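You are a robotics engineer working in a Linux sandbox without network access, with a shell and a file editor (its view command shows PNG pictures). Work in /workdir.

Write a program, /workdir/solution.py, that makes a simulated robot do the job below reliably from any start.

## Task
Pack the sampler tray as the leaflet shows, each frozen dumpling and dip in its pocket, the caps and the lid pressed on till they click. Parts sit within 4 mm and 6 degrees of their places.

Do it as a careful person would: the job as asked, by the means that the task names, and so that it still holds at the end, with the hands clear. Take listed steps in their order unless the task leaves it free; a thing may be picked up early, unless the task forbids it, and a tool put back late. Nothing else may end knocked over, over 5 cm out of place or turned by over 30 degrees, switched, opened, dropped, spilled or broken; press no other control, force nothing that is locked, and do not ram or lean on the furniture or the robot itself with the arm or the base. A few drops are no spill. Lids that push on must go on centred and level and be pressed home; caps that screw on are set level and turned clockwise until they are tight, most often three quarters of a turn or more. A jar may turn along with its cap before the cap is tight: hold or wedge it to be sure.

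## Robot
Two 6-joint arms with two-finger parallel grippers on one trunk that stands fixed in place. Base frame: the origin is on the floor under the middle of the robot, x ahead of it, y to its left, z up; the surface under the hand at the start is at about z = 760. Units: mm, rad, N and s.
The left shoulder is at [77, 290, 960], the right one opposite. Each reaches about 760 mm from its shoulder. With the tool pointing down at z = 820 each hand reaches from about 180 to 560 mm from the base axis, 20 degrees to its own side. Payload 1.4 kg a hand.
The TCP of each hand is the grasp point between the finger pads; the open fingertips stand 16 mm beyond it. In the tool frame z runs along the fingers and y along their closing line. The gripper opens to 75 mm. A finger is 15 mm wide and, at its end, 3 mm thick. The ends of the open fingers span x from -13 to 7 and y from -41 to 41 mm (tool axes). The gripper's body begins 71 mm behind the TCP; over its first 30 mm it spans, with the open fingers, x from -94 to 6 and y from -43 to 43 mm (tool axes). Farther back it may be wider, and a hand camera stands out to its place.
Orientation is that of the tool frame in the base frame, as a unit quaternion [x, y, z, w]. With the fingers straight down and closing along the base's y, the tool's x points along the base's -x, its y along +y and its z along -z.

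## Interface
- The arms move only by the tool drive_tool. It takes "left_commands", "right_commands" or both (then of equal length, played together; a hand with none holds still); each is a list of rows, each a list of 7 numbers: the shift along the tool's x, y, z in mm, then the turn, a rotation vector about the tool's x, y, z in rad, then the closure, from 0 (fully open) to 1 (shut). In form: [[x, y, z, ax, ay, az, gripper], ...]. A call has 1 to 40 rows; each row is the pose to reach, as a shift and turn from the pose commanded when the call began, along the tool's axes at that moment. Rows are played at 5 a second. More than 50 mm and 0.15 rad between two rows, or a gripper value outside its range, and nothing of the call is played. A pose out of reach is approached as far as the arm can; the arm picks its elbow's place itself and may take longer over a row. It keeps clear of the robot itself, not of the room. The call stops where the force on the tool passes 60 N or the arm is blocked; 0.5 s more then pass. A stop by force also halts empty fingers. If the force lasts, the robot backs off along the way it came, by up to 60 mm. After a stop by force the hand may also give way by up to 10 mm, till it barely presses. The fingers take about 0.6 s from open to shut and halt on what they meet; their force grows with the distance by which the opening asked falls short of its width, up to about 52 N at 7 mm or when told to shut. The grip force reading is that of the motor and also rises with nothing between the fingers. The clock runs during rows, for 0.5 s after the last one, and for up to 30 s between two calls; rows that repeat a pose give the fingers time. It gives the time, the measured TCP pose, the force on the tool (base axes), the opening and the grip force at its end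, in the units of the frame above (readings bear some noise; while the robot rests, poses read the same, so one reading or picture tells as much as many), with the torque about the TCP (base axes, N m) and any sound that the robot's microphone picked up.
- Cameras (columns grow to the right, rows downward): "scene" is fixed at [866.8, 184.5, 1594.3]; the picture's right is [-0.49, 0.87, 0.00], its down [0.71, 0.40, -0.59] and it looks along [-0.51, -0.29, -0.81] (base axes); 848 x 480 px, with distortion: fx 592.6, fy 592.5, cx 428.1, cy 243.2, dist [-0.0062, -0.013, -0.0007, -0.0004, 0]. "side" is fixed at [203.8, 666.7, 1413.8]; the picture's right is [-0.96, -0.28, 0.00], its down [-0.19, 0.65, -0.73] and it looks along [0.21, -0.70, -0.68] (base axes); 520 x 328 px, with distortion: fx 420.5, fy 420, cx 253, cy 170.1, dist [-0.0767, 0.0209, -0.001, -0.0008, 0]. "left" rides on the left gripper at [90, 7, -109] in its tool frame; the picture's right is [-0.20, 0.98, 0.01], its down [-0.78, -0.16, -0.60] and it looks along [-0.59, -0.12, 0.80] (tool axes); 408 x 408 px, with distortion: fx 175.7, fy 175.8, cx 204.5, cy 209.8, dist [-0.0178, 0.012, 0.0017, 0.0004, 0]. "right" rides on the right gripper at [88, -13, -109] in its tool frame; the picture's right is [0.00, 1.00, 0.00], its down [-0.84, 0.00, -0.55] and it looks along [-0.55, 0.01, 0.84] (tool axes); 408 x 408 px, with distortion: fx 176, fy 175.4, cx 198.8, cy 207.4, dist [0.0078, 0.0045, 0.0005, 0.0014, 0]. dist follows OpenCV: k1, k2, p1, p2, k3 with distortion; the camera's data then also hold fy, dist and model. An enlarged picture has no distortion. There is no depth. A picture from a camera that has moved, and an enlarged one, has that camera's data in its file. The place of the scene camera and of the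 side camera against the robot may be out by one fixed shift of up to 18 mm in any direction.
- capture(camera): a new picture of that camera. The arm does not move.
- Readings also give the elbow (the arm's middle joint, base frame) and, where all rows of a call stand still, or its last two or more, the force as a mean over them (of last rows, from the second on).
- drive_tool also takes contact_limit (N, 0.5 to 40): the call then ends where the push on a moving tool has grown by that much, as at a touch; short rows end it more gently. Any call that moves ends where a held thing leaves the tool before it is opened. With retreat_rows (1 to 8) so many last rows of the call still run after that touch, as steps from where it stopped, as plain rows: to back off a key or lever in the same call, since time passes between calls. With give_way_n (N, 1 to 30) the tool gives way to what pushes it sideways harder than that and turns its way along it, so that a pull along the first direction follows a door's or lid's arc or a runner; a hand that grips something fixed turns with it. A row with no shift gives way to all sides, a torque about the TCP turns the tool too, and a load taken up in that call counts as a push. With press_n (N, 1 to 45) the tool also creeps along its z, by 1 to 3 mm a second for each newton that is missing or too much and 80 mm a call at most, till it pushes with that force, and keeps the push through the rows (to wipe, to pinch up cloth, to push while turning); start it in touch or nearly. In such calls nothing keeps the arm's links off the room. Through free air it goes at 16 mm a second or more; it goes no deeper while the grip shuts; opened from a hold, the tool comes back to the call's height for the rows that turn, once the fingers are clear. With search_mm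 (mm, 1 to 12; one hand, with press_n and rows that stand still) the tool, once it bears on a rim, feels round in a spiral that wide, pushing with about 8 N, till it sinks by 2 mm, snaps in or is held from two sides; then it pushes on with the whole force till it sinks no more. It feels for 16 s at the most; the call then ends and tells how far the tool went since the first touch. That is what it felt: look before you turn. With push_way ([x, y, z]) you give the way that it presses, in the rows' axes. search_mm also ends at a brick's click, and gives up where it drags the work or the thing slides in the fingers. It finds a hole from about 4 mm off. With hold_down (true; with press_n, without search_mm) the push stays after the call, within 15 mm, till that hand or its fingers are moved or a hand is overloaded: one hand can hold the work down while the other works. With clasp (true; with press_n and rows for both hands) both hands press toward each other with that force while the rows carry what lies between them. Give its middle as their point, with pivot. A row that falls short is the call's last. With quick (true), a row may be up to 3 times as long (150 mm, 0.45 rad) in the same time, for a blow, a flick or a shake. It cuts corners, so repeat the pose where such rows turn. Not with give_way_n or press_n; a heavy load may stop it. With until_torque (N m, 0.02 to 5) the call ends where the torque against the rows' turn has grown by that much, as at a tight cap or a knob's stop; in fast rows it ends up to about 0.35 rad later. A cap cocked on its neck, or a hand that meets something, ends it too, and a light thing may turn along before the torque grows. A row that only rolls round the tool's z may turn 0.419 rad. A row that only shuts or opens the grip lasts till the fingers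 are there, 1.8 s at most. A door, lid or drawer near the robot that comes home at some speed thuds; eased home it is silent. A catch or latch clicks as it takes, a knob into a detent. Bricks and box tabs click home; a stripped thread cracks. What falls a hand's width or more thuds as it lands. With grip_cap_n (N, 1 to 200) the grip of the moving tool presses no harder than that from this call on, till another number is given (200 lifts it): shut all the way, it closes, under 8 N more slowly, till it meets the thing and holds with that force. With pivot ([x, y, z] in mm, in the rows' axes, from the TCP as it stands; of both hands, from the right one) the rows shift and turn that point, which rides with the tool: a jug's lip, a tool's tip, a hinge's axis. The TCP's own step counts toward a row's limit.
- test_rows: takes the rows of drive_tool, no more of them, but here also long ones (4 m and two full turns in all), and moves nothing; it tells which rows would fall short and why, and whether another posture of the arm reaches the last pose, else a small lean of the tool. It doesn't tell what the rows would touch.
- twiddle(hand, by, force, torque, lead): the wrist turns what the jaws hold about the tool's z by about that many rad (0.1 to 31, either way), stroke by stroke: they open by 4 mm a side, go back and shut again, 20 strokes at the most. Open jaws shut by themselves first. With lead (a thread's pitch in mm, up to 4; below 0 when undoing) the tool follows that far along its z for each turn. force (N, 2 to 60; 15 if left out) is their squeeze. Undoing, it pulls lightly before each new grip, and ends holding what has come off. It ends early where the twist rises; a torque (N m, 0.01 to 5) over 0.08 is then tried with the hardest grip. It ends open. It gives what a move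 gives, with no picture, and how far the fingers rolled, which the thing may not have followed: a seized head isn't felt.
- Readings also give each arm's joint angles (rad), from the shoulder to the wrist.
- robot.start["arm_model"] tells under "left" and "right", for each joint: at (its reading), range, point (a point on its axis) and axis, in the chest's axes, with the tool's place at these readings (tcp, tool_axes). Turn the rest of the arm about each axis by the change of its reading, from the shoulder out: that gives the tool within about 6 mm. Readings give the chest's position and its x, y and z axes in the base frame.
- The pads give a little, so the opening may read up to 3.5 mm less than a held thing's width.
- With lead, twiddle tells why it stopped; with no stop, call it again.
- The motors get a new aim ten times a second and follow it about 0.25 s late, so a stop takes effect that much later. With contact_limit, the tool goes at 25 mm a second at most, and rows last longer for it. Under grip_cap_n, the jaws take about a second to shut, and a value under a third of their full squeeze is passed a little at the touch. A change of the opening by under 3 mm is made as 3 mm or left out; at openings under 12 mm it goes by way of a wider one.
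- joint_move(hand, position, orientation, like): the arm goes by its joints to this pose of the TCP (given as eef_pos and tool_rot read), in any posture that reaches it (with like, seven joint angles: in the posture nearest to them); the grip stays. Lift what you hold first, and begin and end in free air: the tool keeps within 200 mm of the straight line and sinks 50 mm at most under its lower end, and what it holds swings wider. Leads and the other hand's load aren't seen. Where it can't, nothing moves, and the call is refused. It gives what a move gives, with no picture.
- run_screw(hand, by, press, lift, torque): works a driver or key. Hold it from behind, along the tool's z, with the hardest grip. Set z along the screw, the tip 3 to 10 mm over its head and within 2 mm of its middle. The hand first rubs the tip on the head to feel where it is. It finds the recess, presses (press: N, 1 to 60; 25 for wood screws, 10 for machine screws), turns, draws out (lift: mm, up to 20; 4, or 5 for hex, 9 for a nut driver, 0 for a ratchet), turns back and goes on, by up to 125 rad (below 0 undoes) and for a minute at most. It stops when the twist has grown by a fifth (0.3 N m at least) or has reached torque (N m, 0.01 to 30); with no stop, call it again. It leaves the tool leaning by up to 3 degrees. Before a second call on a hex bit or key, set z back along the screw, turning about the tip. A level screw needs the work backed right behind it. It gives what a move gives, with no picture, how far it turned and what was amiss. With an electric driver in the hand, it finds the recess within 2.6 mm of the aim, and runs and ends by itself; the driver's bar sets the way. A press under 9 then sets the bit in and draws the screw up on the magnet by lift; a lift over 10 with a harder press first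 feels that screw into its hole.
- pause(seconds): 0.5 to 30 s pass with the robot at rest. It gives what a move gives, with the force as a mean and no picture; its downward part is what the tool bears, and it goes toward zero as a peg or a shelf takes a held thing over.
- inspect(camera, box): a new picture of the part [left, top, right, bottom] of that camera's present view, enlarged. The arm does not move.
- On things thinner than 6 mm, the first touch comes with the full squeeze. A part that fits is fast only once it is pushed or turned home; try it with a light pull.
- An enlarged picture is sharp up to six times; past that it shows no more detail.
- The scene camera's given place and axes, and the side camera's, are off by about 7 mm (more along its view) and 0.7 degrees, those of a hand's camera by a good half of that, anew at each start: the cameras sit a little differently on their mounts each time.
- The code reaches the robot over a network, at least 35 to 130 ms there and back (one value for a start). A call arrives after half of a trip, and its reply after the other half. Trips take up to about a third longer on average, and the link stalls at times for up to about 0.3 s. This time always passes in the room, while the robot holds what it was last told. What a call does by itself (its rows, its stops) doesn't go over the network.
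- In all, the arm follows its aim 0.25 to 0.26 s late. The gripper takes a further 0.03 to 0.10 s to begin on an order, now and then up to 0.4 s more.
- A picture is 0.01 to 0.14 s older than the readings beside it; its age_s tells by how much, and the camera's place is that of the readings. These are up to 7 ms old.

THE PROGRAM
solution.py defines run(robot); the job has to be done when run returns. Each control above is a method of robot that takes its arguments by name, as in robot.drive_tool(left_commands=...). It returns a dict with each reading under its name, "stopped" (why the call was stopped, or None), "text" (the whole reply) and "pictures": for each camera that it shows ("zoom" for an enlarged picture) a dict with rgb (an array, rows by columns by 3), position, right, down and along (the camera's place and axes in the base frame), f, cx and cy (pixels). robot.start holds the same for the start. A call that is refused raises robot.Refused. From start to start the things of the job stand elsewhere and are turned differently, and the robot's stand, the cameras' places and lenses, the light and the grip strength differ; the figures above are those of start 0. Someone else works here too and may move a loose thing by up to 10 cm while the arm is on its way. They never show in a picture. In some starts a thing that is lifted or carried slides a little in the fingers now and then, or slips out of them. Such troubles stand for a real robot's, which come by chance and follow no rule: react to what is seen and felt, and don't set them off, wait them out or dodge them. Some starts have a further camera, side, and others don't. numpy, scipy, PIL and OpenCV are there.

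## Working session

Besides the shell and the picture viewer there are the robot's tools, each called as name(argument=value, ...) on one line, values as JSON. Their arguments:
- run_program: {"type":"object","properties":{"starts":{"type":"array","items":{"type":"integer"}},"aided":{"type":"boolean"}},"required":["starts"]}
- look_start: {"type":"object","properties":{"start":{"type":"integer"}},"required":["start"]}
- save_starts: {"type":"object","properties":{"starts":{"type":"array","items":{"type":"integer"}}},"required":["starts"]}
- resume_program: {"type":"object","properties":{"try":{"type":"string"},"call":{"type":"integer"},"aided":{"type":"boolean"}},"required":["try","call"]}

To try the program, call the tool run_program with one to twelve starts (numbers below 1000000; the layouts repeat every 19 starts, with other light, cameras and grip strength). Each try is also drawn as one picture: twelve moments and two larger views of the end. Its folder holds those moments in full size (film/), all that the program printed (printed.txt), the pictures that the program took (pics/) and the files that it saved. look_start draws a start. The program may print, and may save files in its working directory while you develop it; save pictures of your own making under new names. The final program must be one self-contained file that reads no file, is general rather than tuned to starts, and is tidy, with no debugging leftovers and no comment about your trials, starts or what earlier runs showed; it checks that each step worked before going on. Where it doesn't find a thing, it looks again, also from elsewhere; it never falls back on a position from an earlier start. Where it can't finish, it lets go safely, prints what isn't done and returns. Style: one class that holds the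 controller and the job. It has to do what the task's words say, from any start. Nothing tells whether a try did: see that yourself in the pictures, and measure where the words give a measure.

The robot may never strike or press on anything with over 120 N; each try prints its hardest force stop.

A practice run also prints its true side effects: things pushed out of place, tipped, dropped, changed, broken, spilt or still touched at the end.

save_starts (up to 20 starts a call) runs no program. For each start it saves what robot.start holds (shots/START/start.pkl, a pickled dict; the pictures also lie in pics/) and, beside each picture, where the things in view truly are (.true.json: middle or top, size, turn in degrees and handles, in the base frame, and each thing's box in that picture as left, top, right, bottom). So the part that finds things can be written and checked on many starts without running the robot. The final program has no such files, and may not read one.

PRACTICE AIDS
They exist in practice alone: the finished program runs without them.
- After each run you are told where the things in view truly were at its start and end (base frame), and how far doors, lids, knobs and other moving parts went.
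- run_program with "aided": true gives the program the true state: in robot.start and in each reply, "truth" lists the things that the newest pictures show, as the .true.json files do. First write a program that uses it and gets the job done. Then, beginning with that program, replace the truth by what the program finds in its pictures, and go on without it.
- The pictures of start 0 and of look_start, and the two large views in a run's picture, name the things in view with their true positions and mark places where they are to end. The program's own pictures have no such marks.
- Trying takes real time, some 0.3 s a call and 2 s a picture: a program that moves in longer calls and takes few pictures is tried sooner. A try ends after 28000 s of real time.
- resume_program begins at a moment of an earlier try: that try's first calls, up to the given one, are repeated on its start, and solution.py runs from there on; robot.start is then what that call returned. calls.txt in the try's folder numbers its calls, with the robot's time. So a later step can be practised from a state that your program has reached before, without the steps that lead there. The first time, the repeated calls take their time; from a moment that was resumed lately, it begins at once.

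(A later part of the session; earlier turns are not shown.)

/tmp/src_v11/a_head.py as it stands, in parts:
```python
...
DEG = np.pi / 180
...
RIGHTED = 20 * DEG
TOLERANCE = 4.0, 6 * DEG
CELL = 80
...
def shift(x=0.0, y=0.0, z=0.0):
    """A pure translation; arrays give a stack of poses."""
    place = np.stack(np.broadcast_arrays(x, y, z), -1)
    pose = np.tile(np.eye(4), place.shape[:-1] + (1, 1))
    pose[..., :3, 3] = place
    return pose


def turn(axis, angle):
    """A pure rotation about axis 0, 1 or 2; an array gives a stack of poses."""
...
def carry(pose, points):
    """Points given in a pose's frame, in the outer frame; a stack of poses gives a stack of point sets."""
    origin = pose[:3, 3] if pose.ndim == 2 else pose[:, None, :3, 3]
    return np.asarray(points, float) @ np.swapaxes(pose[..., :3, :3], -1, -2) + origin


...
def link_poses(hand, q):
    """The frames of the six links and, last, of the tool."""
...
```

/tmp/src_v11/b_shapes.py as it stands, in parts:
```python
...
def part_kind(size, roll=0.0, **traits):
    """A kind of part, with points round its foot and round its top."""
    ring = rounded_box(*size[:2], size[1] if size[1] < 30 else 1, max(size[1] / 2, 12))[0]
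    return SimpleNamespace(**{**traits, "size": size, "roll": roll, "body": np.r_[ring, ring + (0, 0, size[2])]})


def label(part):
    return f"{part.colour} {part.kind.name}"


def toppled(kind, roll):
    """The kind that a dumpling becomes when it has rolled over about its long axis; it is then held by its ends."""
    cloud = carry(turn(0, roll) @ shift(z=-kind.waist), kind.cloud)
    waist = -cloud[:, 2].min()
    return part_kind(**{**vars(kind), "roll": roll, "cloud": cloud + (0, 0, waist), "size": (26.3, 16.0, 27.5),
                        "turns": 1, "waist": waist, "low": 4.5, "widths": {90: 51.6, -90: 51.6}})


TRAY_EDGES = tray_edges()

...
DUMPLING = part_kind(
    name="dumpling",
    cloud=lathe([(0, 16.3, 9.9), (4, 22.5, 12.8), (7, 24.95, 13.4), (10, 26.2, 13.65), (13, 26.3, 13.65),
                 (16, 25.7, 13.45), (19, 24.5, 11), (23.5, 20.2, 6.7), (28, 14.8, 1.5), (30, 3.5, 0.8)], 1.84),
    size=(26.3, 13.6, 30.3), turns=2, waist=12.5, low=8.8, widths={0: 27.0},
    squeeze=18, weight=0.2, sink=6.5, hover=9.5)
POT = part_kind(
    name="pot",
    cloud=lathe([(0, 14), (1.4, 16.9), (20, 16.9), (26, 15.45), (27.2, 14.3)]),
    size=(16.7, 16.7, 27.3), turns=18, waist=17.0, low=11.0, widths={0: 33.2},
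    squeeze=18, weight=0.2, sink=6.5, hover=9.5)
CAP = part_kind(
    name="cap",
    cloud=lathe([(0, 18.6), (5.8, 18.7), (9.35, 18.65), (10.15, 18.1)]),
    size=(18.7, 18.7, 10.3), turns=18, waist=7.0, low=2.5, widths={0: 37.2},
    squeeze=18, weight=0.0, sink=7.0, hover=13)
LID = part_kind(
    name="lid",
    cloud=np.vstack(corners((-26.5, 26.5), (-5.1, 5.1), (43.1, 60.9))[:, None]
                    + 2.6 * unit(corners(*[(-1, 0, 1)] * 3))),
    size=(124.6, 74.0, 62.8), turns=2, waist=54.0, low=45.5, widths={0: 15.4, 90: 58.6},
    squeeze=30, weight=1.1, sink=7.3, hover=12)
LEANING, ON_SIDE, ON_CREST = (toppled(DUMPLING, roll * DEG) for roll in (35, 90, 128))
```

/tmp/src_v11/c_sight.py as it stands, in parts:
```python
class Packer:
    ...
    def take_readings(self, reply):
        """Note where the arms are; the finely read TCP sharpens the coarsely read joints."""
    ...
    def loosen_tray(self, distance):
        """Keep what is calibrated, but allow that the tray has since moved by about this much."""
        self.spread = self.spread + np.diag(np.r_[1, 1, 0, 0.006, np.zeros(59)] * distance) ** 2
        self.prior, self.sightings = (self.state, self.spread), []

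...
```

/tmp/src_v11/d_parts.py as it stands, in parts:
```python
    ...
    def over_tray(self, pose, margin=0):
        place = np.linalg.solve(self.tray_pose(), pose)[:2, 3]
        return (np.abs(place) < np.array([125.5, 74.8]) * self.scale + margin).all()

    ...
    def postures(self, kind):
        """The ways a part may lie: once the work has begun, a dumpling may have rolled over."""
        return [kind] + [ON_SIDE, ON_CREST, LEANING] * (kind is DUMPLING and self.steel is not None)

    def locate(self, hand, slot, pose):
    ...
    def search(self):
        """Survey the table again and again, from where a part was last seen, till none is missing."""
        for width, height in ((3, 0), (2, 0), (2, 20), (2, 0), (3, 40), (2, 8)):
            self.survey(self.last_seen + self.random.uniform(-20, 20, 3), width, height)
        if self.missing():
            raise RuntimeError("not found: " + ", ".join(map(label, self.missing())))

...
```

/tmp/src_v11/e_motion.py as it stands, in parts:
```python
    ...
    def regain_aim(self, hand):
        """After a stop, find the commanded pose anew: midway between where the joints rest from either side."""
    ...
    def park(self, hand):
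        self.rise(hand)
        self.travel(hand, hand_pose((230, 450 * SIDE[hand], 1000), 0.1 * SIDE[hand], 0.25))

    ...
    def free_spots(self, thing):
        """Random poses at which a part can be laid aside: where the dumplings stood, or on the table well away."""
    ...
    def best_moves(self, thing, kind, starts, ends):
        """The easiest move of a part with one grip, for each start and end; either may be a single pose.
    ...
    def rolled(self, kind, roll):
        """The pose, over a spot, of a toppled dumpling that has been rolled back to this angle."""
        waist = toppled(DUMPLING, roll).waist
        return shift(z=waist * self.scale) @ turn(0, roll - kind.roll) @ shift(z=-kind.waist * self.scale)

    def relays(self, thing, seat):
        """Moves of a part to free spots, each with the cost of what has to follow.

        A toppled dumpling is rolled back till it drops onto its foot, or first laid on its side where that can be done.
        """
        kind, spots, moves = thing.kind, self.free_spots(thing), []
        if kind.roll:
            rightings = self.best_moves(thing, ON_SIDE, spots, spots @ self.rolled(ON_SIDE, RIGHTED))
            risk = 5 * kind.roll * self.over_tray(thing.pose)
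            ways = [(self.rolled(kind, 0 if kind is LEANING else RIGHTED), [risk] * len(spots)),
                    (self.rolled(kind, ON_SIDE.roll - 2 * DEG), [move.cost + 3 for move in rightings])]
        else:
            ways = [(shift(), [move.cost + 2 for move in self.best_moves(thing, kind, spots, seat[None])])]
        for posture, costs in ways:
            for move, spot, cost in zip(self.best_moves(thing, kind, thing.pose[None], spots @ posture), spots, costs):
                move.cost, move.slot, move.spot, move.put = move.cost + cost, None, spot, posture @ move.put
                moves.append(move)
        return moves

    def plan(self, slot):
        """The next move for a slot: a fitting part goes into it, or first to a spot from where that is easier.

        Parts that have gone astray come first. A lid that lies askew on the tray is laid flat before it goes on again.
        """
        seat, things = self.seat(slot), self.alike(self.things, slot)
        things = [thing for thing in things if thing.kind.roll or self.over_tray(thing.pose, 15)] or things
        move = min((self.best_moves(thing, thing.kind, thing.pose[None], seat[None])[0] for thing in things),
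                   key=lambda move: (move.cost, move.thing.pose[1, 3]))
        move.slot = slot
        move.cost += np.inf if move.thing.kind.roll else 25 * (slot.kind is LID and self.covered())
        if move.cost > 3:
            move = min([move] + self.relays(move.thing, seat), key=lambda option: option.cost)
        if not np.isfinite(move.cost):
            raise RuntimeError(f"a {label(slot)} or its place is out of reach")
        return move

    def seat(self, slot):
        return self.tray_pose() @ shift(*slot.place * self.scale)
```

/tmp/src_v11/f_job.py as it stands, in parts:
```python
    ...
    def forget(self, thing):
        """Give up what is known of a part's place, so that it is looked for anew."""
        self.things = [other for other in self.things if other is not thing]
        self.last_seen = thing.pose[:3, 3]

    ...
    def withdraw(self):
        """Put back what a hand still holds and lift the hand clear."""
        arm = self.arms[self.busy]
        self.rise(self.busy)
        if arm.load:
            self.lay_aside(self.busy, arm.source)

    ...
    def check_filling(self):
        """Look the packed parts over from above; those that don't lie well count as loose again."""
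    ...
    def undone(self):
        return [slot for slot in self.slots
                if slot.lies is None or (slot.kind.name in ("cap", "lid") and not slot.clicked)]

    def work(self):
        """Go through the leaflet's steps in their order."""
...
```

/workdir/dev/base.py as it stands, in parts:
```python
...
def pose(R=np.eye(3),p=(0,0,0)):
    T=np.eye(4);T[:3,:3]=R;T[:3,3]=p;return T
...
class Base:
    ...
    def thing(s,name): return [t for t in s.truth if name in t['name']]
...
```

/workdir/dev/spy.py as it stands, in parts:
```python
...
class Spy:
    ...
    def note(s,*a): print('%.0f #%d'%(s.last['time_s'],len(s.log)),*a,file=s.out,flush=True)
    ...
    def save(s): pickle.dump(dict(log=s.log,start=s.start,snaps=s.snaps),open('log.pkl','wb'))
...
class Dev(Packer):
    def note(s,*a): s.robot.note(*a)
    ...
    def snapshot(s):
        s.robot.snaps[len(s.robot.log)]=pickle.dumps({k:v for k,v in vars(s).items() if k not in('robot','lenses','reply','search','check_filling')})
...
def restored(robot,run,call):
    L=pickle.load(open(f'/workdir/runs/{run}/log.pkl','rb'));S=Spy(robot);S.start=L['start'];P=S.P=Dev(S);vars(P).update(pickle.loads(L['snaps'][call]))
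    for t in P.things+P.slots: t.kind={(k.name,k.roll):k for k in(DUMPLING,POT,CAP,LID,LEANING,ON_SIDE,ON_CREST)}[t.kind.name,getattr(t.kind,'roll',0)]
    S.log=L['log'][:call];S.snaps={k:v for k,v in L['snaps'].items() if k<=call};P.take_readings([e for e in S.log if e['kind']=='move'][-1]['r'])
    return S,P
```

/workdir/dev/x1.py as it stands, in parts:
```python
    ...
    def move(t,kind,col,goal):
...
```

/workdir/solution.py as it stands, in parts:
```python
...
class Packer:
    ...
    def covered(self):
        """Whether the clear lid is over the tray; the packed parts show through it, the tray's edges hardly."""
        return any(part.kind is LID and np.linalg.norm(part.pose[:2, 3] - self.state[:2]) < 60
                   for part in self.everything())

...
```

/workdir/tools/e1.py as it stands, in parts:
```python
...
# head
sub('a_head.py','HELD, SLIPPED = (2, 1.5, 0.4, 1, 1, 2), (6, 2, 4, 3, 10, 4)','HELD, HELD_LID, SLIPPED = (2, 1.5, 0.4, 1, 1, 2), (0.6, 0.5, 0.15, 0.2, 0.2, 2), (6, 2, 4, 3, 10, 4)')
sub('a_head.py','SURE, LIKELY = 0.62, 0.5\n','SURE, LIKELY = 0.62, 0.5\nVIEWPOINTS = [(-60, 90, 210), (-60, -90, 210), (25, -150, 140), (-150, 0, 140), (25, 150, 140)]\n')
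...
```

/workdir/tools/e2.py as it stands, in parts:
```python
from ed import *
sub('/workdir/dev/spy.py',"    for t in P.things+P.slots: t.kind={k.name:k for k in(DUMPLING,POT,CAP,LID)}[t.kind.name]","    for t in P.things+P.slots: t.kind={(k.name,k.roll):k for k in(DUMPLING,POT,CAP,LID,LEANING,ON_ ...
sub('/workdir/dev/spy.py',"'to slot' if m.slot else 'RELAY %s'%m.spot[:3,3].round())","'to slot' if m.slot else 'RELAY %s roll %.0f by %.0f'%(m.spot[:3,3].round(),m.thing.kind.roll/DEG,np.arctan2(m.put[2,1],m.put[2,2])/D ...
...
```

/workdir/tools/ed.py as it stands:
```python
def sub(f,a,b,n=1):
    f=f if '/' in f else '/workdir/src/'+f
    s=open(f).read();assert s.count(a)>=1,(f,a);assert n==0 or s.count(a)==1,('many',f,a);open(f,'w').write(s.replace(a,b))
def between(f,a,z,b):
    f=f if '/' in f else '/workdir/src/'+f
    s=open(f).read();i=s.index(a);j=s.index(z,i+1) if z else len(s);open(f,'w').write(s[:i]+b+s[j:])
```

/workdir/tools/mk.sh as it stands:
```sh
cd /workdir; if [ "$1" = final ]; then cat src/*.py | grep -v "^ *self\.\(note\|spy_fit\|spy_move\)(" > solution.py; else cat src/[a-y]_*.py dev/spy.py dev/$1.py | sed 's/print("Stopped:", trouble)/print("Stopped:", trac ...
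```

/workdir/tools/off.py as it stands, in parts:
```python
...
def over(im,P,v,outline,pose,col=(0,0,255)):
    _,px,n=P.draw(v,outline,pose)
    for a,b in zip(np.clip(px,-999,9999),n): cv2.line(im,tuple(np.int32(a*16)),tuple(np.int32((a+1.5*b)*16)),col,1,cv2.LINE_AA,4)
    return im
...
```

run_program(starts=[216,212], aided=true)

```text
start 216: the program ran to its end; ended at 1054 s after 747 calls; force stops 0; side effects: none; picture: runs/036_start216/film.png
truly, at the start (base frame, mm): black sampler tray middle [536.0, -120.0, 768.0], turned -83.0 degrees; frozen white dumpling middle [470.0, 301.0, 781.0], turned 104.0 degrees; frozen white dumpling middle [498.0, 134.0, 781.0], turned -175.0 degrees; frozen white dumpling middle [440.0, 161.0, 781.0], turned -20.0 degrees; frozen green dumpling middle [591.0, 236.0, 781.0], turned 29.0 degrees; frozen green dumpling middle [514.0, 202.0, 781.0], turned 38.0 degrees; frozen green dumpling middle [582.0, 179.0, 781.0], turned 149.0 degrees; frozen purple dumpling middle [532.0, 288.0, 781.0], turned 139.0 degrees; frozen purple dumpling middle [457.0, 206.0, 781.0], turned 158.0 degrees; frozen purple dumpling middle [559.0, 130.0, 781.0], turned -173.0 degrees; red dip pot middle [416.0, -33.0, 775.0], turned 4.0 degrees; yellow dip pot middle [433.0, 59.0, 775.0], turned 11.0 degrees; white pot cap middle [369.0, -222.0, 767.0], turned -66.0 degrees; white pot cap middle [382.0, -148.0, 767.0], turned 104.0 degrees; clear sampler lid middle [487.0, -453.0, 792.0], turned 87.0 degrees; frozen dumpling tray middle [521.0, 209.0, 768.0], turned -102.0 degrees
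truly, at the end (base frame, mm): black sampler tray middle [538.0, -119.0, 768.0], turned -84.0 degrees; frozen white dumpling middle [486.0, -42.0, 782.0], turned 97.0 degrees; frozen white dumpling middle [534.0, -98.0, 782.0], turned 97.0 degrees; frozen white dumpling middle [585.0, -152.0, 782.0], turned -84.0 degrees; frozen green dumpling middle [579.0, -93.0, 782.0], turned 97.0 degrees; frozen green dumpling middle [498.0, -160.0, 782.0], turned -83.0 degrees; frozen green dumpling middle [529.0, -40.0, 782.0], turned 96.0 degrees; frozen purple dumpling middle [542.0, -155.0, 782.0], turned 96.0 degrees; frozen purple dumpling middle [493.0, -100.0, 782.0], turned 97.0 degrees; frozen purple dumpling middle [571.0, -35.0, 782.0], turned 99.0 degrees; red dip pot middle [518.0, -213.0, 780.0], turned 39.0 degrees; yellow dip pot middle [578.0, -205.0, 780.0], turned 18.0 degrees; white pot cap middle [578.0, -205.0, 793.0], turned -108.0 degrees; white pot cap middle [518.0, -213.0, 793.0], turned 98.0 degrees; clear sampler lid middle [538.0, -119.0, 797.0], turned 96.0 degrees; frozen dumpling tray middle [521.0, 209.0, 768.0], turned -102.0 degrees
A white dumpling doesn't sit well enough in its place.
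The step for a white dumpling has to be repeated.
A white cap doesn't sit well enough in its place.
The step for a white cap has to be repeated.
The tray is packed; caps and lid have clicked.

start 212: the program ran to its end; ended at 867 s after 633 calls; force stops 0; side effects: none; picture: runs/036_start212/film.png
truly, at the start (base frame, mm): black sampler tray middle [512.0, -104.0, 756.0], turned -89.0 degrees; frozen white dumpling middle [337.0, 157.0, 769.0], turned -7.0 degrees; frozen white dumpling middle [448.0, 249.0, 769.0], turned 129.0 degrees; frozen white dumpling middle [401.0, 142.0, 769.0], turned -84.0 degrees; frozen green dumpling middle [449.0, 158.0, 769.0], turned 141.0 degrees; frozen green dumpling middle [351.0, 105.0, 769.0], turned -129.0 degrees; frozen green dumpling middle [404.0, 75.0, 769.0], turned -96.0 degrees; frozen purple dumpling middle [317.0, 234.0, 769.0], turned -64.0 degrees; frozen purple dumpling middle [403.0, 215.0, 769.0], turned -51.0 degrees; frozen purple dumpling middle [454.0, 77.0, 769.0], turned 91.0 degrees; red dip pot middle [441.0, -282.0, 764.0], turned 160.0 degrees; yellow dip pot middle [390.0, -73.0, 764.0], turned 91.0 degrees; white pot cap middle [337.0, -40.0, 755.0], turned -96.0 degrees; white pot cap middle [346.0, -225.0, 755.0], turned 145.0 degrees; clear sampler lid middle [435.0, -504.0, 781.0], turned 72.0 degrees; frozen dumpling tray middle [402.0, 158.0, 755.0], turned -85.0 degrees
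truly, at the end (base frame, mm): black sampler tray middle [510.0, -106.0, 756.0], turned -88.0 degrees; frozen white dumpling middle [554.0, -145.0, 770.0], turned 92.0 degrees; frozen white dumpling middle [510.0, -86.0, 770.0], turned 94.0 degrees; frozen white dumpling middle [465.0, -22.0, 770.0], turned -89.0 degrees; frozen green dumpling middle [468.0, -144.0, 770.0], turned 92.0 degrees; frozen green dumpling middle [553.0, -83.0, 770.0], turned -88.0 degrees; frozen green dumpling middle [509.0, -22.0, 770.0], turned -89.0 degrees; frozen purple dumpling middle [467.0, -84.0, 770.0], turned -89.0 degrees; frozen purple dumpling middle [552.0, -22.0, 770.0], turned -90.0 degrees; frozen purple dumpling middle [512.0, -142.0, 770.0], turned 91.0 degrees; red dip pot middle [480.0, -200.0, 768.0], turned -128.0 degrees; yellow dip pot middle [542.0, -200.0, 768.0], turned 125.0 degrees; white pot cap middle [480.0, -200.0, 781.0], turned -100.0 degrees; white pot cap middle [542.0, -200.0, 781.0], turned 159.0 degrees; clear sampler lid middle [510.0, -106.0, 786.0], turned -89.0 degrees; frozen dumpling tray middle [404.0, 159.0, 755.0], turned -86.0 degrees
A white dumpling isn't where it was last seen.
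The step for a white dumpling has to be repeated.
A white dumpling isn't where it was last seen.
The step for a white dumpling has to be repeated.
The tray is packed; caps and lid have clicked.
```

```bash
cd /workdir; cp /tmp/final_035.py solution.py; awk '/STEP 11/{p=1} /STEP 12/{p=0} p' runs/036_start216/notes.txt | cut -d' ' -f2- | tr -s ' ' | cut -c1-150 | grep -v " press " | head -64; echo; grep -B4 SETBACK runs/036_start212/notes.txt | cut -d' ' -f2- | tr -s ' ' | cut -c1-150
```

```text
#549 STEP 11 white cap
#549 MOVE right [ 370. -227. 764.] yaw -0 lean 0 pitch 24 cost 0.8 to slot
#551 confirm_whitecap sup 0.83 shown 1.00 sur 0.9 [ 1.2 3.8 2.1 -0.1 -0.2 0. ] sc 0.79 fit-true [-0.8 -0.2 0.2] yaw 0 tilt 0
#552 settle 0 [-0.2 -1.5 0.2 -0. 0.1 0.3] 
#553 confirm_whitecap sup 0.68 shown 1.00 sur 2.1 [-3.4 0.2 3.2 -0.1 -0.5 -0. ] sc 0.61 fit-true [-3.9 -1.2 3.2] yaw 0 tilt 0
#554 settle 0 [ 0. -0.2 0.6 -0.1 0.1 0.3] 
#556 confirm_whitecap sup 0.75 shown 1.00 sur 0.9 [-1. 0.1 0.7 -0.1 -0.1 0. ] sc 0.68 fit-true [-2.5 -0.1 1.6] yaw 0 tilt 0
#557 gripped 35.1 35.672137623219086 [-0.57 -0.07 0.8 -0. -0. 0. ]
#559 held_whitecap sup 0.91 shown 0.70 sur 0.7 [ 1.1 0.1 -0.1 -0. 0.3 -0. ] sc 0.00 fit-true [-1.5 0.8 0.5] yaw 0 tilt 0
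#561 tray sup 0.78 shown 0.36 sur 2.0 [ 0.7 -0.4 0.1 -0.2 -0.1 0.1] 
#561 held_whitecap sup 0.63 shown 0.68 sur 1.2 [ 0.3 -1.1 0.2 -2.7 -1.8 0. ] sc 0.00 fit-true [-0.2 -1.6 1. ] yaw 0 tilt 1
#563 tray sup 0.74 shown 0.33 sur 1.7 [-1.1 -0.1 0. 0.1 -0. -0.2] 
#563 held_whitecap sup 0.61 shown 0.67 sur 1.2 [-0.8 0.7 0.9 2.3 -1.4 -0. ] sc 0.00 fit-true [-1.8 -1.4 2.8] yaw 0 tilt 3
#563 measure_load_whitecap sup 0.60 shown 0.67 sur 1.0 [-1.6 0.6 1.3 2.4 -1. -0. ] sc 0.54 fit-true [-2.5 -1.7 3.3] yaw 0 tilt 3
#565 settle 1 [-0.4 -0.1 0.4 -0.5 0.1 0.2] 
#566 creep 1 [1.44 4.45 9.9 ] [0.1, 0.0, 1.0]
#567 creep 1 [0.9 3.79 5.28] [-1.9, -0.7, 1.4]
#568 creep 0 [1.6 2.92 5.15] [0.5, 1.1, 1.3]
#569 creep 0 [ 1.19 -1.66 4.65] [2.2, 2.0, 1.9]
#570 creep 1 [ 1.01 -1.74 4.64] [-2.3, -0.5, 1.1]
#571 creep 1 [ 0.8 -1.72 4.52] [0.3, 0.4, 2.1]
#572 creep 1 [ 0.8 -1.73 4.46] [0.5, -0.5, 2.0]
#573 opened [-0.3 -0.05 -0.97 -9.49 1.86 0.15]
#575 tray sup 0.68 shown 0.32 sur 3.4 [ 0.4 0.7 -1.1 0.1 -0.3 -0.1] 
#575 check_slot_whitecap sup 0.94 shown 1.00 sur 4.5 [ 1.8 1.1 4.2 -1.2 11.5 -0. ] sc 0.97 fit-true [-1.4 -0.2 5.8] yaw 0 tilt 13
#575 check white cap 0.94 [ 1.83 1.14 4.23 -1.22 11.45 -0. ]
#578 tray sup 0.70 shown 0.26 sur 2.2 [ 1.3 -0.9 -1. -0.2 -0.1 -0.2] 
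#578 check_slot_whitecap sup 0.95 shown 1.00 sur 4.2 [ 1.2 2. 3.2 -1.6 11.4 0. ] sc 0.95 fit-true [-0.8 0.4 4.8] yaw 0 tilt 13
#578 check white cap 0.95 [ 1.21 1.99 3.21 -1.6 11.38 0. ]
#581 tray sup 0.82 shown 0.79 sur 3.0 [-0.9 0.1 -0. -0.1 -0.1 0.5] 
#581 check_slot_whitecap sup 0.94 shown 1.00 sur 2.5 [ 2.2 1.2 4.3 -0.2 3.6 -0. ] sc 1.06 fit-true [-0.9 -0.3 5.9] yaw 0 tilt 13
#581 check white cap 0.94 [ 2.19 1.16 4.25 -0.18 3.56 -0. ]
#583 locate_whitecap sup 0.94 shown 0.77 sur 4.4 [-1.4 0. 0.2 -2.5 12.8 0. ] sc 0.84 fit-true [-1.1 1.5 6. ] yaw 0 tilt 13
#585 locate_whitecap sup 0.96 shown 1.00 sur 3.9 [ 2.8 -0.2 1.1 -3.7 11.1 -0. ] sc 1.02 fit-true [-1.2 -1.5 7. ] yaw 0 tilt 13
#585 LOCATED white cap 0 [ 578.6 -207.83 29.22] [0.93]
#585 SETBACK
#585 STEP 11 white cap
#585 MOVE right [ 579. -208. 795.] yaw -0 lean 0 pitch 24 cost 1.1 to slot
#587 confirm_whitecap sup 0.98 shown 1.00 sur 4.2 [-1.1 -0.8 1.7 12.3 1.9 -0. ] sc 0.99 fit-true [-1.7 -1.1 6.9] yaw -0 tilt 13
#588 settle 0 [-0.3 0.8 -1.6 0.1 -0.2 -0.1] 
#589 confirm_whitecap sup 0.93 shown 1.00 sur 4.2 [-0.8 -0.4 0.1 12.6 1.9 0. ] sc 0.86 fit-true [-1.5 -1.3 6. ] yaw -0 tilt 13
#593 settle 3 [-0.1 0.2 0.7 0. -0.4 -0.1] 
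#595 confirm_whitecap sup 0.91 shown 1.00 sur 4.3 [-0. -0.1 -0.1 12.8 1.6 0. ] sc 0.82 fit-true [-0.5 -1.1 5.4] yaw -0 tilt 13
#596 gripped 35.5 35.67377299500587 [ 0.95 -0.4 2.62 -0. 0.01 -0. ]
#598 held_whitecap sup 0.87 shown 0.65 sur 4.5 [ 0.5 1.5 -0. 13.3 0.7 0. ] sc 0.00 fit-true [-0.5 -0.5 5.4] yaw -0 tilt 14
#600 tray sup 0.62 shown 0.29 sur 2.2 [ 1.4 -0. -0.6 -0.1 -0.2 -0.3] 
#600 held_whitecap sup 0.75 shown 0.65 sur 0.2 [ 0.2 -0.1 -0.2 -0.1 -0.3 0. ] sc 0.00 fit-true [-0.4 -0.6 -0.8] yaw -0 tilt 0
#602 tray sup 0.70 shown 0.26 sur 2.8 [-0.6 0.7 -1. 0. 0. 0.4] 
#602 held_whitecap sup 0.85 shown 0.65 sur 0.1 [-0.2 0.1 0.1 0.1 -0. -0. ] sc 0.00 fit-true [-0.7 -2.3 0.5] yaw -0 tilt 0
#606 settle 3 [0.6 0.1 1.1 0.9 0.2 0.8] 
#607 creep 1 [-1.32 4.74 9.37] [-2.0, -1.1, 1.3]
#608 creep 1 [-0.89 4.74 8.5 ] [-0.6, -0.3, 1.3]
#609 creep 1 [-1.02 4.68 8.22] [-2.8, -0.9, 2.1]
#610 creep 0 [-2.58 -0.01 10.67] [-0.1, -0.4, 0.1]
#611 creep 0 [-2.62 -1.44 10.53] [-3.0, -1.0, -0.7]
#612 creep 1 [-2.36 -1.42 8.94] [-0.4, 0.3, 1.7]
#613 creep 1 [-2.5 -1.16 8.5 ] [-1.7, -1.0, 1.8]
#614 creep 1 [-3.7 0.07 8.1 ] [-4.4, -0.2, 3.5]
#616 tray sup 0.70 shown 0.26 sur 2.4 [ 0. 0.2 0.1 0.1 -0.2 -0.5] 
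#616 held_whitecap sup 0.83 shown 0.65 sur 0.0 [ 0.1 -0. -0. -0.1 0. 0. ] sc 0.00 fit-true [-0.6 -1.4 0.3] yaw -0 tilt 0
#618 settle 1 [ 0.1 0.1 0.1 0.3 -0. 0.2] 
#619 creep 1 [-1.41 4.75 10.81] [-0.4, 0.6, -0.1]
#620 creep 1 [0.95 4.72 4.81] [-2.0, 0.9, 1.0]
#621 creep 0 [0.06 3.81 4.56] [1.0, -0.1, -0.1]

#165 check white dumpling 1.08 [ 2.34 -1.23 0.54 -0.31 0.67 1.19]
#165 STEP 1 white dumpling
#165 MOVE left [449. 250. 755.] yaw -0 lean 0 pitch 36 cost 2.5 to slot
#168 confirm_whitedumpling sup 0.49 shown 1.00 sur 1.0 [ 2.5 -0.5 -3.1 -0. 0. 0.9] sc 0.45 fit-true [ 2.5 -2.6 -3. ] yaw -0 tilt 0
#168 SETBACK
--
#180 locate_whitedumpling35a sup 0.81 shown 1.00 sur 0.4 [-0.6 -0.4 0.7 0.9 -1.3 1.8] sc 0.86 fit-true [-1.3 -0.3 -0.8] yaw -3 tilt 0
#180 LOCATED white dumpling 0 [446.93 251.53 4.33] [0.71 0.59 0.57 0.66 0.61 0.65 0.66]
#180 MOVE left [447. 252. 755.] yaw -0 lean 0 pitch 36 cost 2.5 to slot
#182 confirm_whitedumpling sup 0.49 shown 1.00 sur 0.6 [-0.6 -0.1 1.8 -0. -0. -3.4] sc 0.44 fit-true [-0.6 1.8 2.1] yaw -4 tilt 0
#182 SETBACK
```

```bash
cd /workdir; python - <<'E'
import glob,re,numpy as np
A=[];B=[]
for f in sorted(glob.glob('runs/0[23]*/notes.txt')):
    for l in open(f):
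        m=re.search(r'confirm_(\w+) sup ([\d.]+).*fit-true \[(.*?)\]',l)
        if m:
            d=np.linalg.norm(np.array(m[3].split(),float)[:2]);(A if d>12 else B).append((float(m[2]),m[1]))
print('moved',sorted(a for a,_ in A)[-14:],len(A));print('there',sorted(a for a,_ in B)[:25],len(B))
E
grep -n "LEANING\|ON_SIDE\|ON_CREST\|toppled\|is CAP\|is not CAP\|is DUMPLING\|is not DUMPLING\|covered()" src/*.py | cut -c1-150
```

```text
moved [0.0, 0.0, 0.0, 0.0, 0.08, 0.09, 0.15, 0.19, 0.35, 0.5, 0.59, 0.85, 0.86, 0.9] 20
there [0.13, 0.31, 0.32, 0.34, 0.36, 0.38, 0.39, 0.39, 0.39, 0.41, 0.41, 0.42, 0.43, 0.43, 0.47, 0.47, 0.48, 0.48, 0.49, 0.49, 0.49, 0.49, 0.5, 0.5, 0.51] 2112
src/b_shapes.py:94:def toppled(kind, roll):
src/b_shapes.py:138:LEANING, ON_SIDE, ON_CREST = (toppled(DUMPLING, roll * DEG) for roll in (35, 90, 128))
src/c_sight.py:196:        facing = ((rays * walls).sum(1) > slants[:, 0] * rays[:, 2]) & (not self.covered())
src/c_sight.py:359:            if self.covered():
src/d_parts.py:13:            sunk = 9.9 * self.scale * (kind is CAP and pose[2, 3] < self.table + 20)
src/d_parts.py:59:        return part.kind is not DUMPLING or shading > 0.055
src/d_parts.py:64:        if part.kind is CAP and self.over_tray(pose):
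src/d_parts.py:72:            credit = 0.1 * (part.kind is not CAP and part.colour == "white")
src/d_parts.py:119:        return [kind] + [ON_SIDE, ON_CREST, LEANING] * (kind is DUMPLING and self.steel is not None)
src/d_parts.py:155:        feet = cells + (0, 0, STEEL_FLOOR * (slot.kind is DUMPLING))
src/d_parts.py:158:        for pose in self.pick_apart([find for find in found if find[0] > (0.33 if kind is CAP else LIKELY)], 15, 6):
src/e_motion.py:228:        leans = range(-24, 25, 3) if kind is DUMPLING else (-9, 0, 9) if kind.roll else [0]
src/e_motion.py:274:        """The pose, over a spot, of a toppled dumpling that has been rolled back to this angle."""
src/e_motion.py:275:        waist = toppled(DUMPLING, roll).waist
src/e_motion.py:281:        A toppled dumpling is rolled back till it drops onto its foot, or first laid on its side where that can be done.
src/e_motion.py:285:            rightings = self.best_moves(thing, ON_SIDE, spots, spots @ self.rolled(ON_SIDE, RIGHTED))
src/e_motion.py:287:            ways = [(self.rolled(kind, 0 if kind is LEANING else RIGHTED), [risk] * len(spots)),
src/e_motion.py:288:                    (self.rolled(kind, ON_SIDE.roll - 2 * DEG), [move.cost + 3 for move in rightings])]
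src/e_motion.py:307:        move.cost += np.inf if move.thing.kind.roll else 25 * (slot.kind is LID and self.covered())
src/f_job.py:137:        if kind is CAP and self.over_tray(seat):
src/f_job.py:336:                                         for thing in self.things if thing.kind is DUMPLING])[:, :2])
src/f_job.py:354:        if (slot.kind is LID or self.setbacks == 3) and not self.covered() and not self.check_filling():
```

```bash
cd /workdir/tools; python - <<'E'
from ed import *
between('b_shapes.py','def toppled(kind, roll):','TRAY_EDGES = ','''def toppled(kind, roll):
    """The kind that a part becomes when it has rolled over about its x axis; it is then held by that axis' ends."""
    cloud = carry(turn(0, roll) @ shift(z=-kind.waist), kind.cloud)
    waist, length = -cloud[:, 2].min(), 2 * kind.size[0] - 0.8
    size = (kind.size[0], np.abs(cloud[:, 1]).max(), np.ptp(cloud[:, 2]))
    return part_kind(**{**vars(kind), "upright": kind, "roll": roll, "cloud": cloud + (0, 0, waist), "size": size,
                        "turns": 1, "waist": waist, "low": 4.5, "widths": {90: length, -90: length}})


''')
sub('b_shapes.py','''LEANING, ON_SIDE, ON_CREST = (toppled(DUMPLING, roll * DEG) for roll in (35, 90, 128))
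''','''
# How a part may lie once it has fallen: on its side, on its crest, or leaning on something.
FALLEN = {kind.name: [toppled(kind, roll * DEG) for roll in rolls]
          for kind, rolls in ((DUMPLING, (90, 128, 35)), (POT, (90, 16)), (CAP, (20,)), (LID, ()))}
''')
sub('d_parts.py','''        """The ways a part may lie: once the work has begun, a dumpling may have rolled over."""
        return [kind] + [ON_SIDE, ON_CREST, LEANING] * (kind is DUMPLING and self.steel is not None)
''','''        """The ways a part may lie: once the work has begun, it may have fallen."""
        return [kind] + FALLEN[kind.name] * (self.steel is not None)
''')
sub('d_parts.py','''        if part.kind is CAP and self.over_tray(pose):''','''        if part.kind is CAP and self.over_tray(pose) and part is not self.arms[view.hand].load:''')
sub('d_parts.py','''0.1 * (part.kind is not CAP and part.colour == "white")''','''0.1 * (label(part) == "white dumpling")''')
sub('e_motion.py','''of a toppled dumpling that has been rolled back to this angle."""
        waist = toppled(DUMPLING, roll).waist''','''of a toppled part that has been rolled back to this angle."""
        waist = toppled(kind.upright, roll).waist''')
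between('e_motion.py','        A toppled dumpling is rolled back till','        else:\n            ways = [(shift()','''        A toppled part is rolled back till it drops onto its foot, or first laid on its side where that can be done.
        """
        kind, spots, moves = thing.kind, self.free_spots(thing), []
        if kind.roll:
            risk, side = 5 * kind.roll * self.over_tray(thing.pose), FALLEN[kind.name][0]
            ways = [(self.rolled(kind, RIGHTED * (kind.roll > 2 * RIGHTED)), [risk] * len(spots))]
            if kind.roll > 2 * RIGHTED:
                rightings = self.best_moves(thing, side, spots, spots @ self.rolled(side, RIGHTED))
                ways.append((self.rolled(kind, side.roll - 2 * DEG), [move.cost + 3 for move in rightings]))
''')
sub('e_motion.py','''A lid that lies askew on the tray is laid flat before it goes on again.''','''A cap or lid that lies askew is laid flat before it goes on again.''')
sub('e_motion.py','''        move.cost += np.inf if move.thing.kind.roll else 25 * (slot.kind is LID and self.covered())
''','''        askew = slot.kind.name in CLICKING and self.over_tray(move.thing.pose)
        move.cost += np.inf if move.thing.kind.roll else 25 * askew
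''')
sub('a_head.py','''TOLERANCE = ''','''CLICKING = "cap", "lid"
TOLERANCE = ''')
sub('f_job.py','''        return [slot for slot in self.slots
                if slot.lies is None or (slot.kind.name in ("cap", "lid") and not slot.clicked)]''','''        return [slot for slot in self.slots if slot.lies is None or (slot.kind.name in CLICKING and not slot.clicked)]''')
sub('f_job.py','''        if (slot.kind is LID or self.setbacks == 3) and not self.covered() and not self.check_filling():
''','''        wary = slot.kind is LID or self.setbacks >= (1 if slot.kind is CAP else 3)
        if wary and not any(self.over_tray(thing.pose) for thing in self.things) and not self.check_filling():
''')
E
sh mk.sh final; python /tmp/unused.py; awk 'length>120' ../solution.py; cat mkres.py; ls ../dev; cat off.py | head -20
```

```text
never called __init__
attrs set()
kw {None}
import sys,pickle,os
T=[]
for a in sys.argv[2:]:
    r,s,c=a.split(':');run='%03d_start%s'%(int(r),s);L=pickle.load(open(f'/workdir/runs/{run}/log.pkl','rb'));e=[e for e in L['log'][:int(c)] if e['kind']=='move'][-1]['r']
    assert int(c) in L['snaps'];T.append((run,int(c),list(e['left_eef_pos'])+list(e['right_eef_pos'])))
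open('/workdir/dev/res.py','w').write('''def run(robot):
    T=%r
    run,call,_=min(T,key=lambda t:np.abs(np.r_[robot.start['left_eef_pos'],robot.start['right_eef_pos']]-t[2]).sum());S,P=restored(robot,run,call);P.setbacks=min(P.setbacks,1)
    goal=len(P.undone())-%s
    try:
        while len(P.undone())>max(goal,0) and P.setbacks<5:
            n=len(P.undone())
            if not P.advance(P.undone()[0]): P.setbacks+=1;P.withdraw()
            elif len(P.undone())<n: P.setbacks=0
        P.park(P.busy)
    except Exception: S.note(traceback.format_exc());print('crashed',traceback.format_exc()[-300:])
    finally: P.snapshot();S.save()
'''%(T,sys.argv[1]))
os.system('sh /workdir/tools/mk.sh res')
base.py
exp1.py
exp2.py
exp3.py
exp4.py
full.py
res.py
spy.py
x1.py
x2.py
x3.py
x4.py
x5.py
x6.py
x7.py
import sys,glob,pickle,time,os
os.environ['OMP_NUM_THREADS']='1';os.environ['OPENBLAS_NUM_THREADS']='1'
sys.path[:0]=['/workdir/tools']
from mont import mont
for f in sorted(glob.glob('/workdir/src/[a-y]_*.py')): SRC=globals().get('SRC','')+open(f).read()
open('/tmp/cat%d.py'%os.getpid(),'w').write(SRC)
exec(compile(SRC,'/tmp/cat%d.py'%os.getpid(),'exec'))
cv2.setNumThreads(1)
np.set_printoptions(precision=2,suppress=True,linewidth=170)
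def load(run): return pickle.load(open(glob.glob(f'/workdir/runs/{run}')[0]+'/log.pkl','rb'))
def pics(L,tag=None,c=None): return [e for e in L['log'] if e['kind']=='pic' and tag in(None,e['tag']) and c in(None,e['c'])]
def show(ims,cols,name='a',scale=1,labels=None): cv2.imwrite(f'/workdir/view/{name}.png',mont(ims,cols,scale,labels))
def img(v,g=.7): return np.ascontiguousarray(((v.rgb[...,::-1]/255)**g*255*(.8+.2*v.clear[...,None])).astype(np.uint8))
def over(im,P,v,outline,pose,col=(0,0,255)):
    _,px,n=P.draw(v,outline,pose)
    for a,b in zip(np.clip(px,-999,9999),n): cv2.line(im,tuple(np.int32(a*16)),tuple(np.int32((a+1.5*b)*16)),col,1,cv2.LINE_AA,4)
    return im
def replay(L,P):
    for e in L['log']:
        if e['kind']=='move': P.take_readings(e['r'])
```

```bash
cd /workdir; diff <(cat /tmp/src_v11/*.py) <(cat src/*.py) | grep -c '^>'; cat dev/x7.py | cut -c1-260; grep " STEP " runs/036_start216/notes.txt | tail -8 | tr '\n' ';'; grep " STEP " runs/036_start212/notes.txt | tail -8 | tr '\n' ';'
```

```text
28
def run(robot):
    S,P=restored(robot,'026_start62',666);hand='left';arm=P.arms[hand]
    def pose_for(top,w=15):
        yaws, pitches = np.array(list(product(range(-90, 91, 10), range(8, 45, 2)))).T * DEG
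        tools = hand_pose(top, yaws, pitches) @ shift(-4.5, 0, -16)
        levers = np.linalg.norm((carry(tools @ FINGERS_DOWN, [(0, 0, 60) - WRIST_TO_TCP])[:, 0] - top)[:, :2], axis=1)
        return tools[(P.strain(hand, tools, 0, None, 8) + ((levers-w) / 15) ** 2).argmin()]
    def rep(tag): S.note(tag,'lag',((joints_for(hand,arm.aim)-arm.q)/DEG).round(1),'cart %.0f'%np.linalg.norm((arm.aim-link_poses(hand,arm.q)[-1])[:3,3]),P.reply[hand+'_wrist_force'],P.clicks)
    def test(top,w,plan,**o):
        tool=pose_for(top,w)
        def aim(force):
            q = P.readings_for(hand, np.linalg.solve(arm.trim, shift(z=-0.25 * force) @ tool))
            return link_poses(hand, q - joint_give(hand, q, force))[-1]
        P.travel(hand,P.raised(hand,tool,75));P.set_fingers(hand,0,grip_cap_n=20);P.slide(hand,shift(z=5)@tool);P.settle(hand,shift(z=5)@tool,(1,1.5,2,3));P.slide(hand,shift(z=-2)@tool,learn=0)
        for fs in plan:
            ok=P.play(hand,[aim(f) for f in fs],**o);rep(fs)
            if not ok: S.note(P.reply['text'][:600]);break
        if ok: P.play(hand,[aim(f) for f in np.linspace(fs[-1],0,6)])
        P.slide(hand,P.raised(hand,tool,45),learn=0)
    try:
        cap=[t for t in P.things if t.kind is CAP][0];sp=P.free_spots(cap)[:,:3,3];sp=sp[sp[:,2]<P.table+1];r=np.hypot(sp[:,0]-60,sp[:,1]-300);S.note(r.round())
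        spot=sp[np.abs(r-520).argmin()];S.note(spot)
        slow=[[f-3,f,f,f] for f in (6,12,18,24,27,30,33,36,39,42,45,48,51,54)]
        test(spot,0,slow);test(spot,110,slow)
        slot=P.undone()[0];top=carry(P.tray_pose() @ slot.lies, (0, 0, slot.kind.size[2] * P.scale))
        test(top,0,[[6,12,18,24,24]]+[[(f+24)/2,f,f,(f+24)/2,24,24] for f in (32,36,40,44,48)])
    except Exception: S.note(traceback.format_exc());print('crashed',traceback.format_exc()[-300:])
    finally: S.save()
782 #527 STEP 10 red pot;807 #549 STEP 11 white cap;856 #585 STEP 11 white cap;902 #628 STEP 11 white cap;923 #642 STEP 12 white cap;955 #671 STEP 12 white cap;979 #688 STEP 13 teal lid;1024 #729 STEP 13 teal lid;645 #451 STEP 9 yellow pot;675 #474 STEP 10 red pot;700 #495 STEP 11 white cap;729 #522 STEP 11 white cap;755 #541 STEP 12 white cap;786 #571 STEP 12 white cap;804 #584 STEP 13 teal lid;846 #618 STEP 13 teal lid;
```

```bash
cd /workdir; python - <<'E'
import sys;sys.path.insert(0,'tools')
from ed import *
sub('/workdir/dev/spy.py','for k in(DUMPLING,POT,CAP,LID,LEANING,ON_SIDE,ON_CREST)','for k in[DUMPLING,POT,CAP,LID]+sum(FALLEN.values(),[])')
E
cat > dev/x8.py <<'E'
def run(robot):
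    S,P=restored(robot,'036_start216',549)
    try:
        P.take_readings(robot.start)
        for h,a in P.arms.items(): a.aim=link_poses(h,a.q)[-1];a.closure=0.0;a.trim=shift();P.regain_aim(h)
        P.forget(min([t for t in P.things if t.kind is CAP],key=lambda t:t.pose[1,3]));P.last_seen=P.seat(P.undone()[0])[:3,3];P.loosen_tray(3);P.setbacks=1
        P.work();P.withdraw();P.park(P.busy);print(len(P.undone()),'undone')
    except Exception: S.note(traceback.format_exc());print('crashed',traceback.format_exc()[-300:])
    finally: P.snapshot();S.save()
E
sh tools/mk.sh x8
```

```text
(no output)
```

resume_program(try="035_start216", call=1201, aided=true)

```text
start 216: the program ran to its end; ended at 2228 s after 327 calls; force stops 0; side effects: none; picture: runs/037_start216/film.png
truly, at the start (base frame, mm): black sampler tray middle [536.0, -120.0, 768.0], turned -83.0 degrees; frozen white dumpling middle [470.0, 301.0, 781.0], turned 104.0 degrees; frozen white dumpling middle [498.0, 134.0, 781.0], turned -175.0 degrees; frozen white dumpling middle [440.0, 161.0, 781.0], turned -20.0 degrees; frozen green dumpling middle [591.0, 236.0, 781.0], turned 29.0 degrees; frozen green dumpling middle [514.0, 202.0, 781.0], turned 38.0 degrees; frozen green dumpling middle [582.0, 179.0, 781.0], turned 149.0 degrees; frozen purple dumpling middle [532.0, 288.0, 781.0], turned 139.0 degrees; frozen purple dumpling middle [457.0, 206.0, 781.0], turned 158.0 degrees; frozen purple dumpling middle [559.0, 130.0, 781.0], turned -173.0 degrees; red dip pot middle [416.0, -33.0, 775.0], turned 4.0 degrees; yellow dip pot middle [433.0, 59.0, 775.0], turned 11.0 degrees; white pot cap middle [369.0, -222.0, 767.0], turned -66.0 degrees; white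 pot cap middle [382.0, -148.0, 767.0], turned 104.0 degrees; clear sampler lid middle [487.0, -453.0, 792.0], turned 87.0 degrees; frozen dumpling tray middle [521.0, 209.0, 768.0], turned -102.0 degrees
truly, at the end (base frame, mm): black sampler tray middle [535.0, -120.0, 768.0], turned -83.0 degrees; frozen white dumpling middle [485.0, -45.0, 782.0], turned 97.0 degrees; frozen white dumpling middle [534.0, -98.0, 782.0], turned 97.0 degrees; frozen white dumpling middle [583.0, -150.0, 782.0], turned -83.0 degrees; frozen green dumpling middle [575.0, -93.0, 782.0], turned -83.0 degrees; frozen green dumpling middle [496.0, -160.0, 782.0], turned 97.0 degrees; frozen green dumpling middle [527.0, -39.0, 782.0], turned 97.0 degrees; frozen purple dumpling middle [540.0, -157.0, 782.0], turned 97.0 degrees; frozen purple dumpling middle [490.0, -104.0, 782.0], turned 98.0 degrees; frozen purple dumpling middle [568.0, -33.0, 782.0], turned 95.0 degrees; red dip pot middle [517.0, -213.0, 780.0], turned 1.0 degrees; yellow dip pot middle [567.0, -206.0, 784.0], turned -12.0 degrees; white pot cap middle [616.0, -199.0, 776.0], turned -89.0 degrees; white pot cap middle [382.0, -148.0, 767.0], turned 104.0 degrees; clear sampler lid middle [487.0, -453.0, 792.0], turned 87.0 degrees; frozen dumpling tray middle [521.0, 209.0, 768.0], turned -102.0 degrees
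truly, parts that move: second roller swivel turns from 0 (shut) to 360 (open) degrees: 0 at the start, 0 to 0 on the way, 0 at the end
A yellow pot doesn't sit well enough in its place.
The step for a white cap has to be repeated.
The fingers didn't close squarely on a yellow pot.
The step for a yellow pot has to be repeated.
The fingers didn't close squarely on a yellow pot.
The step for a yellow pot has to be repeated.
The fingers didn't close squarely on a yellow pot.
The step for a yellow pot has to be repeated.
The fingers didn't close squarely on a yellow pot.
The step for a yellow pot has to be repeated.
4 undone
```

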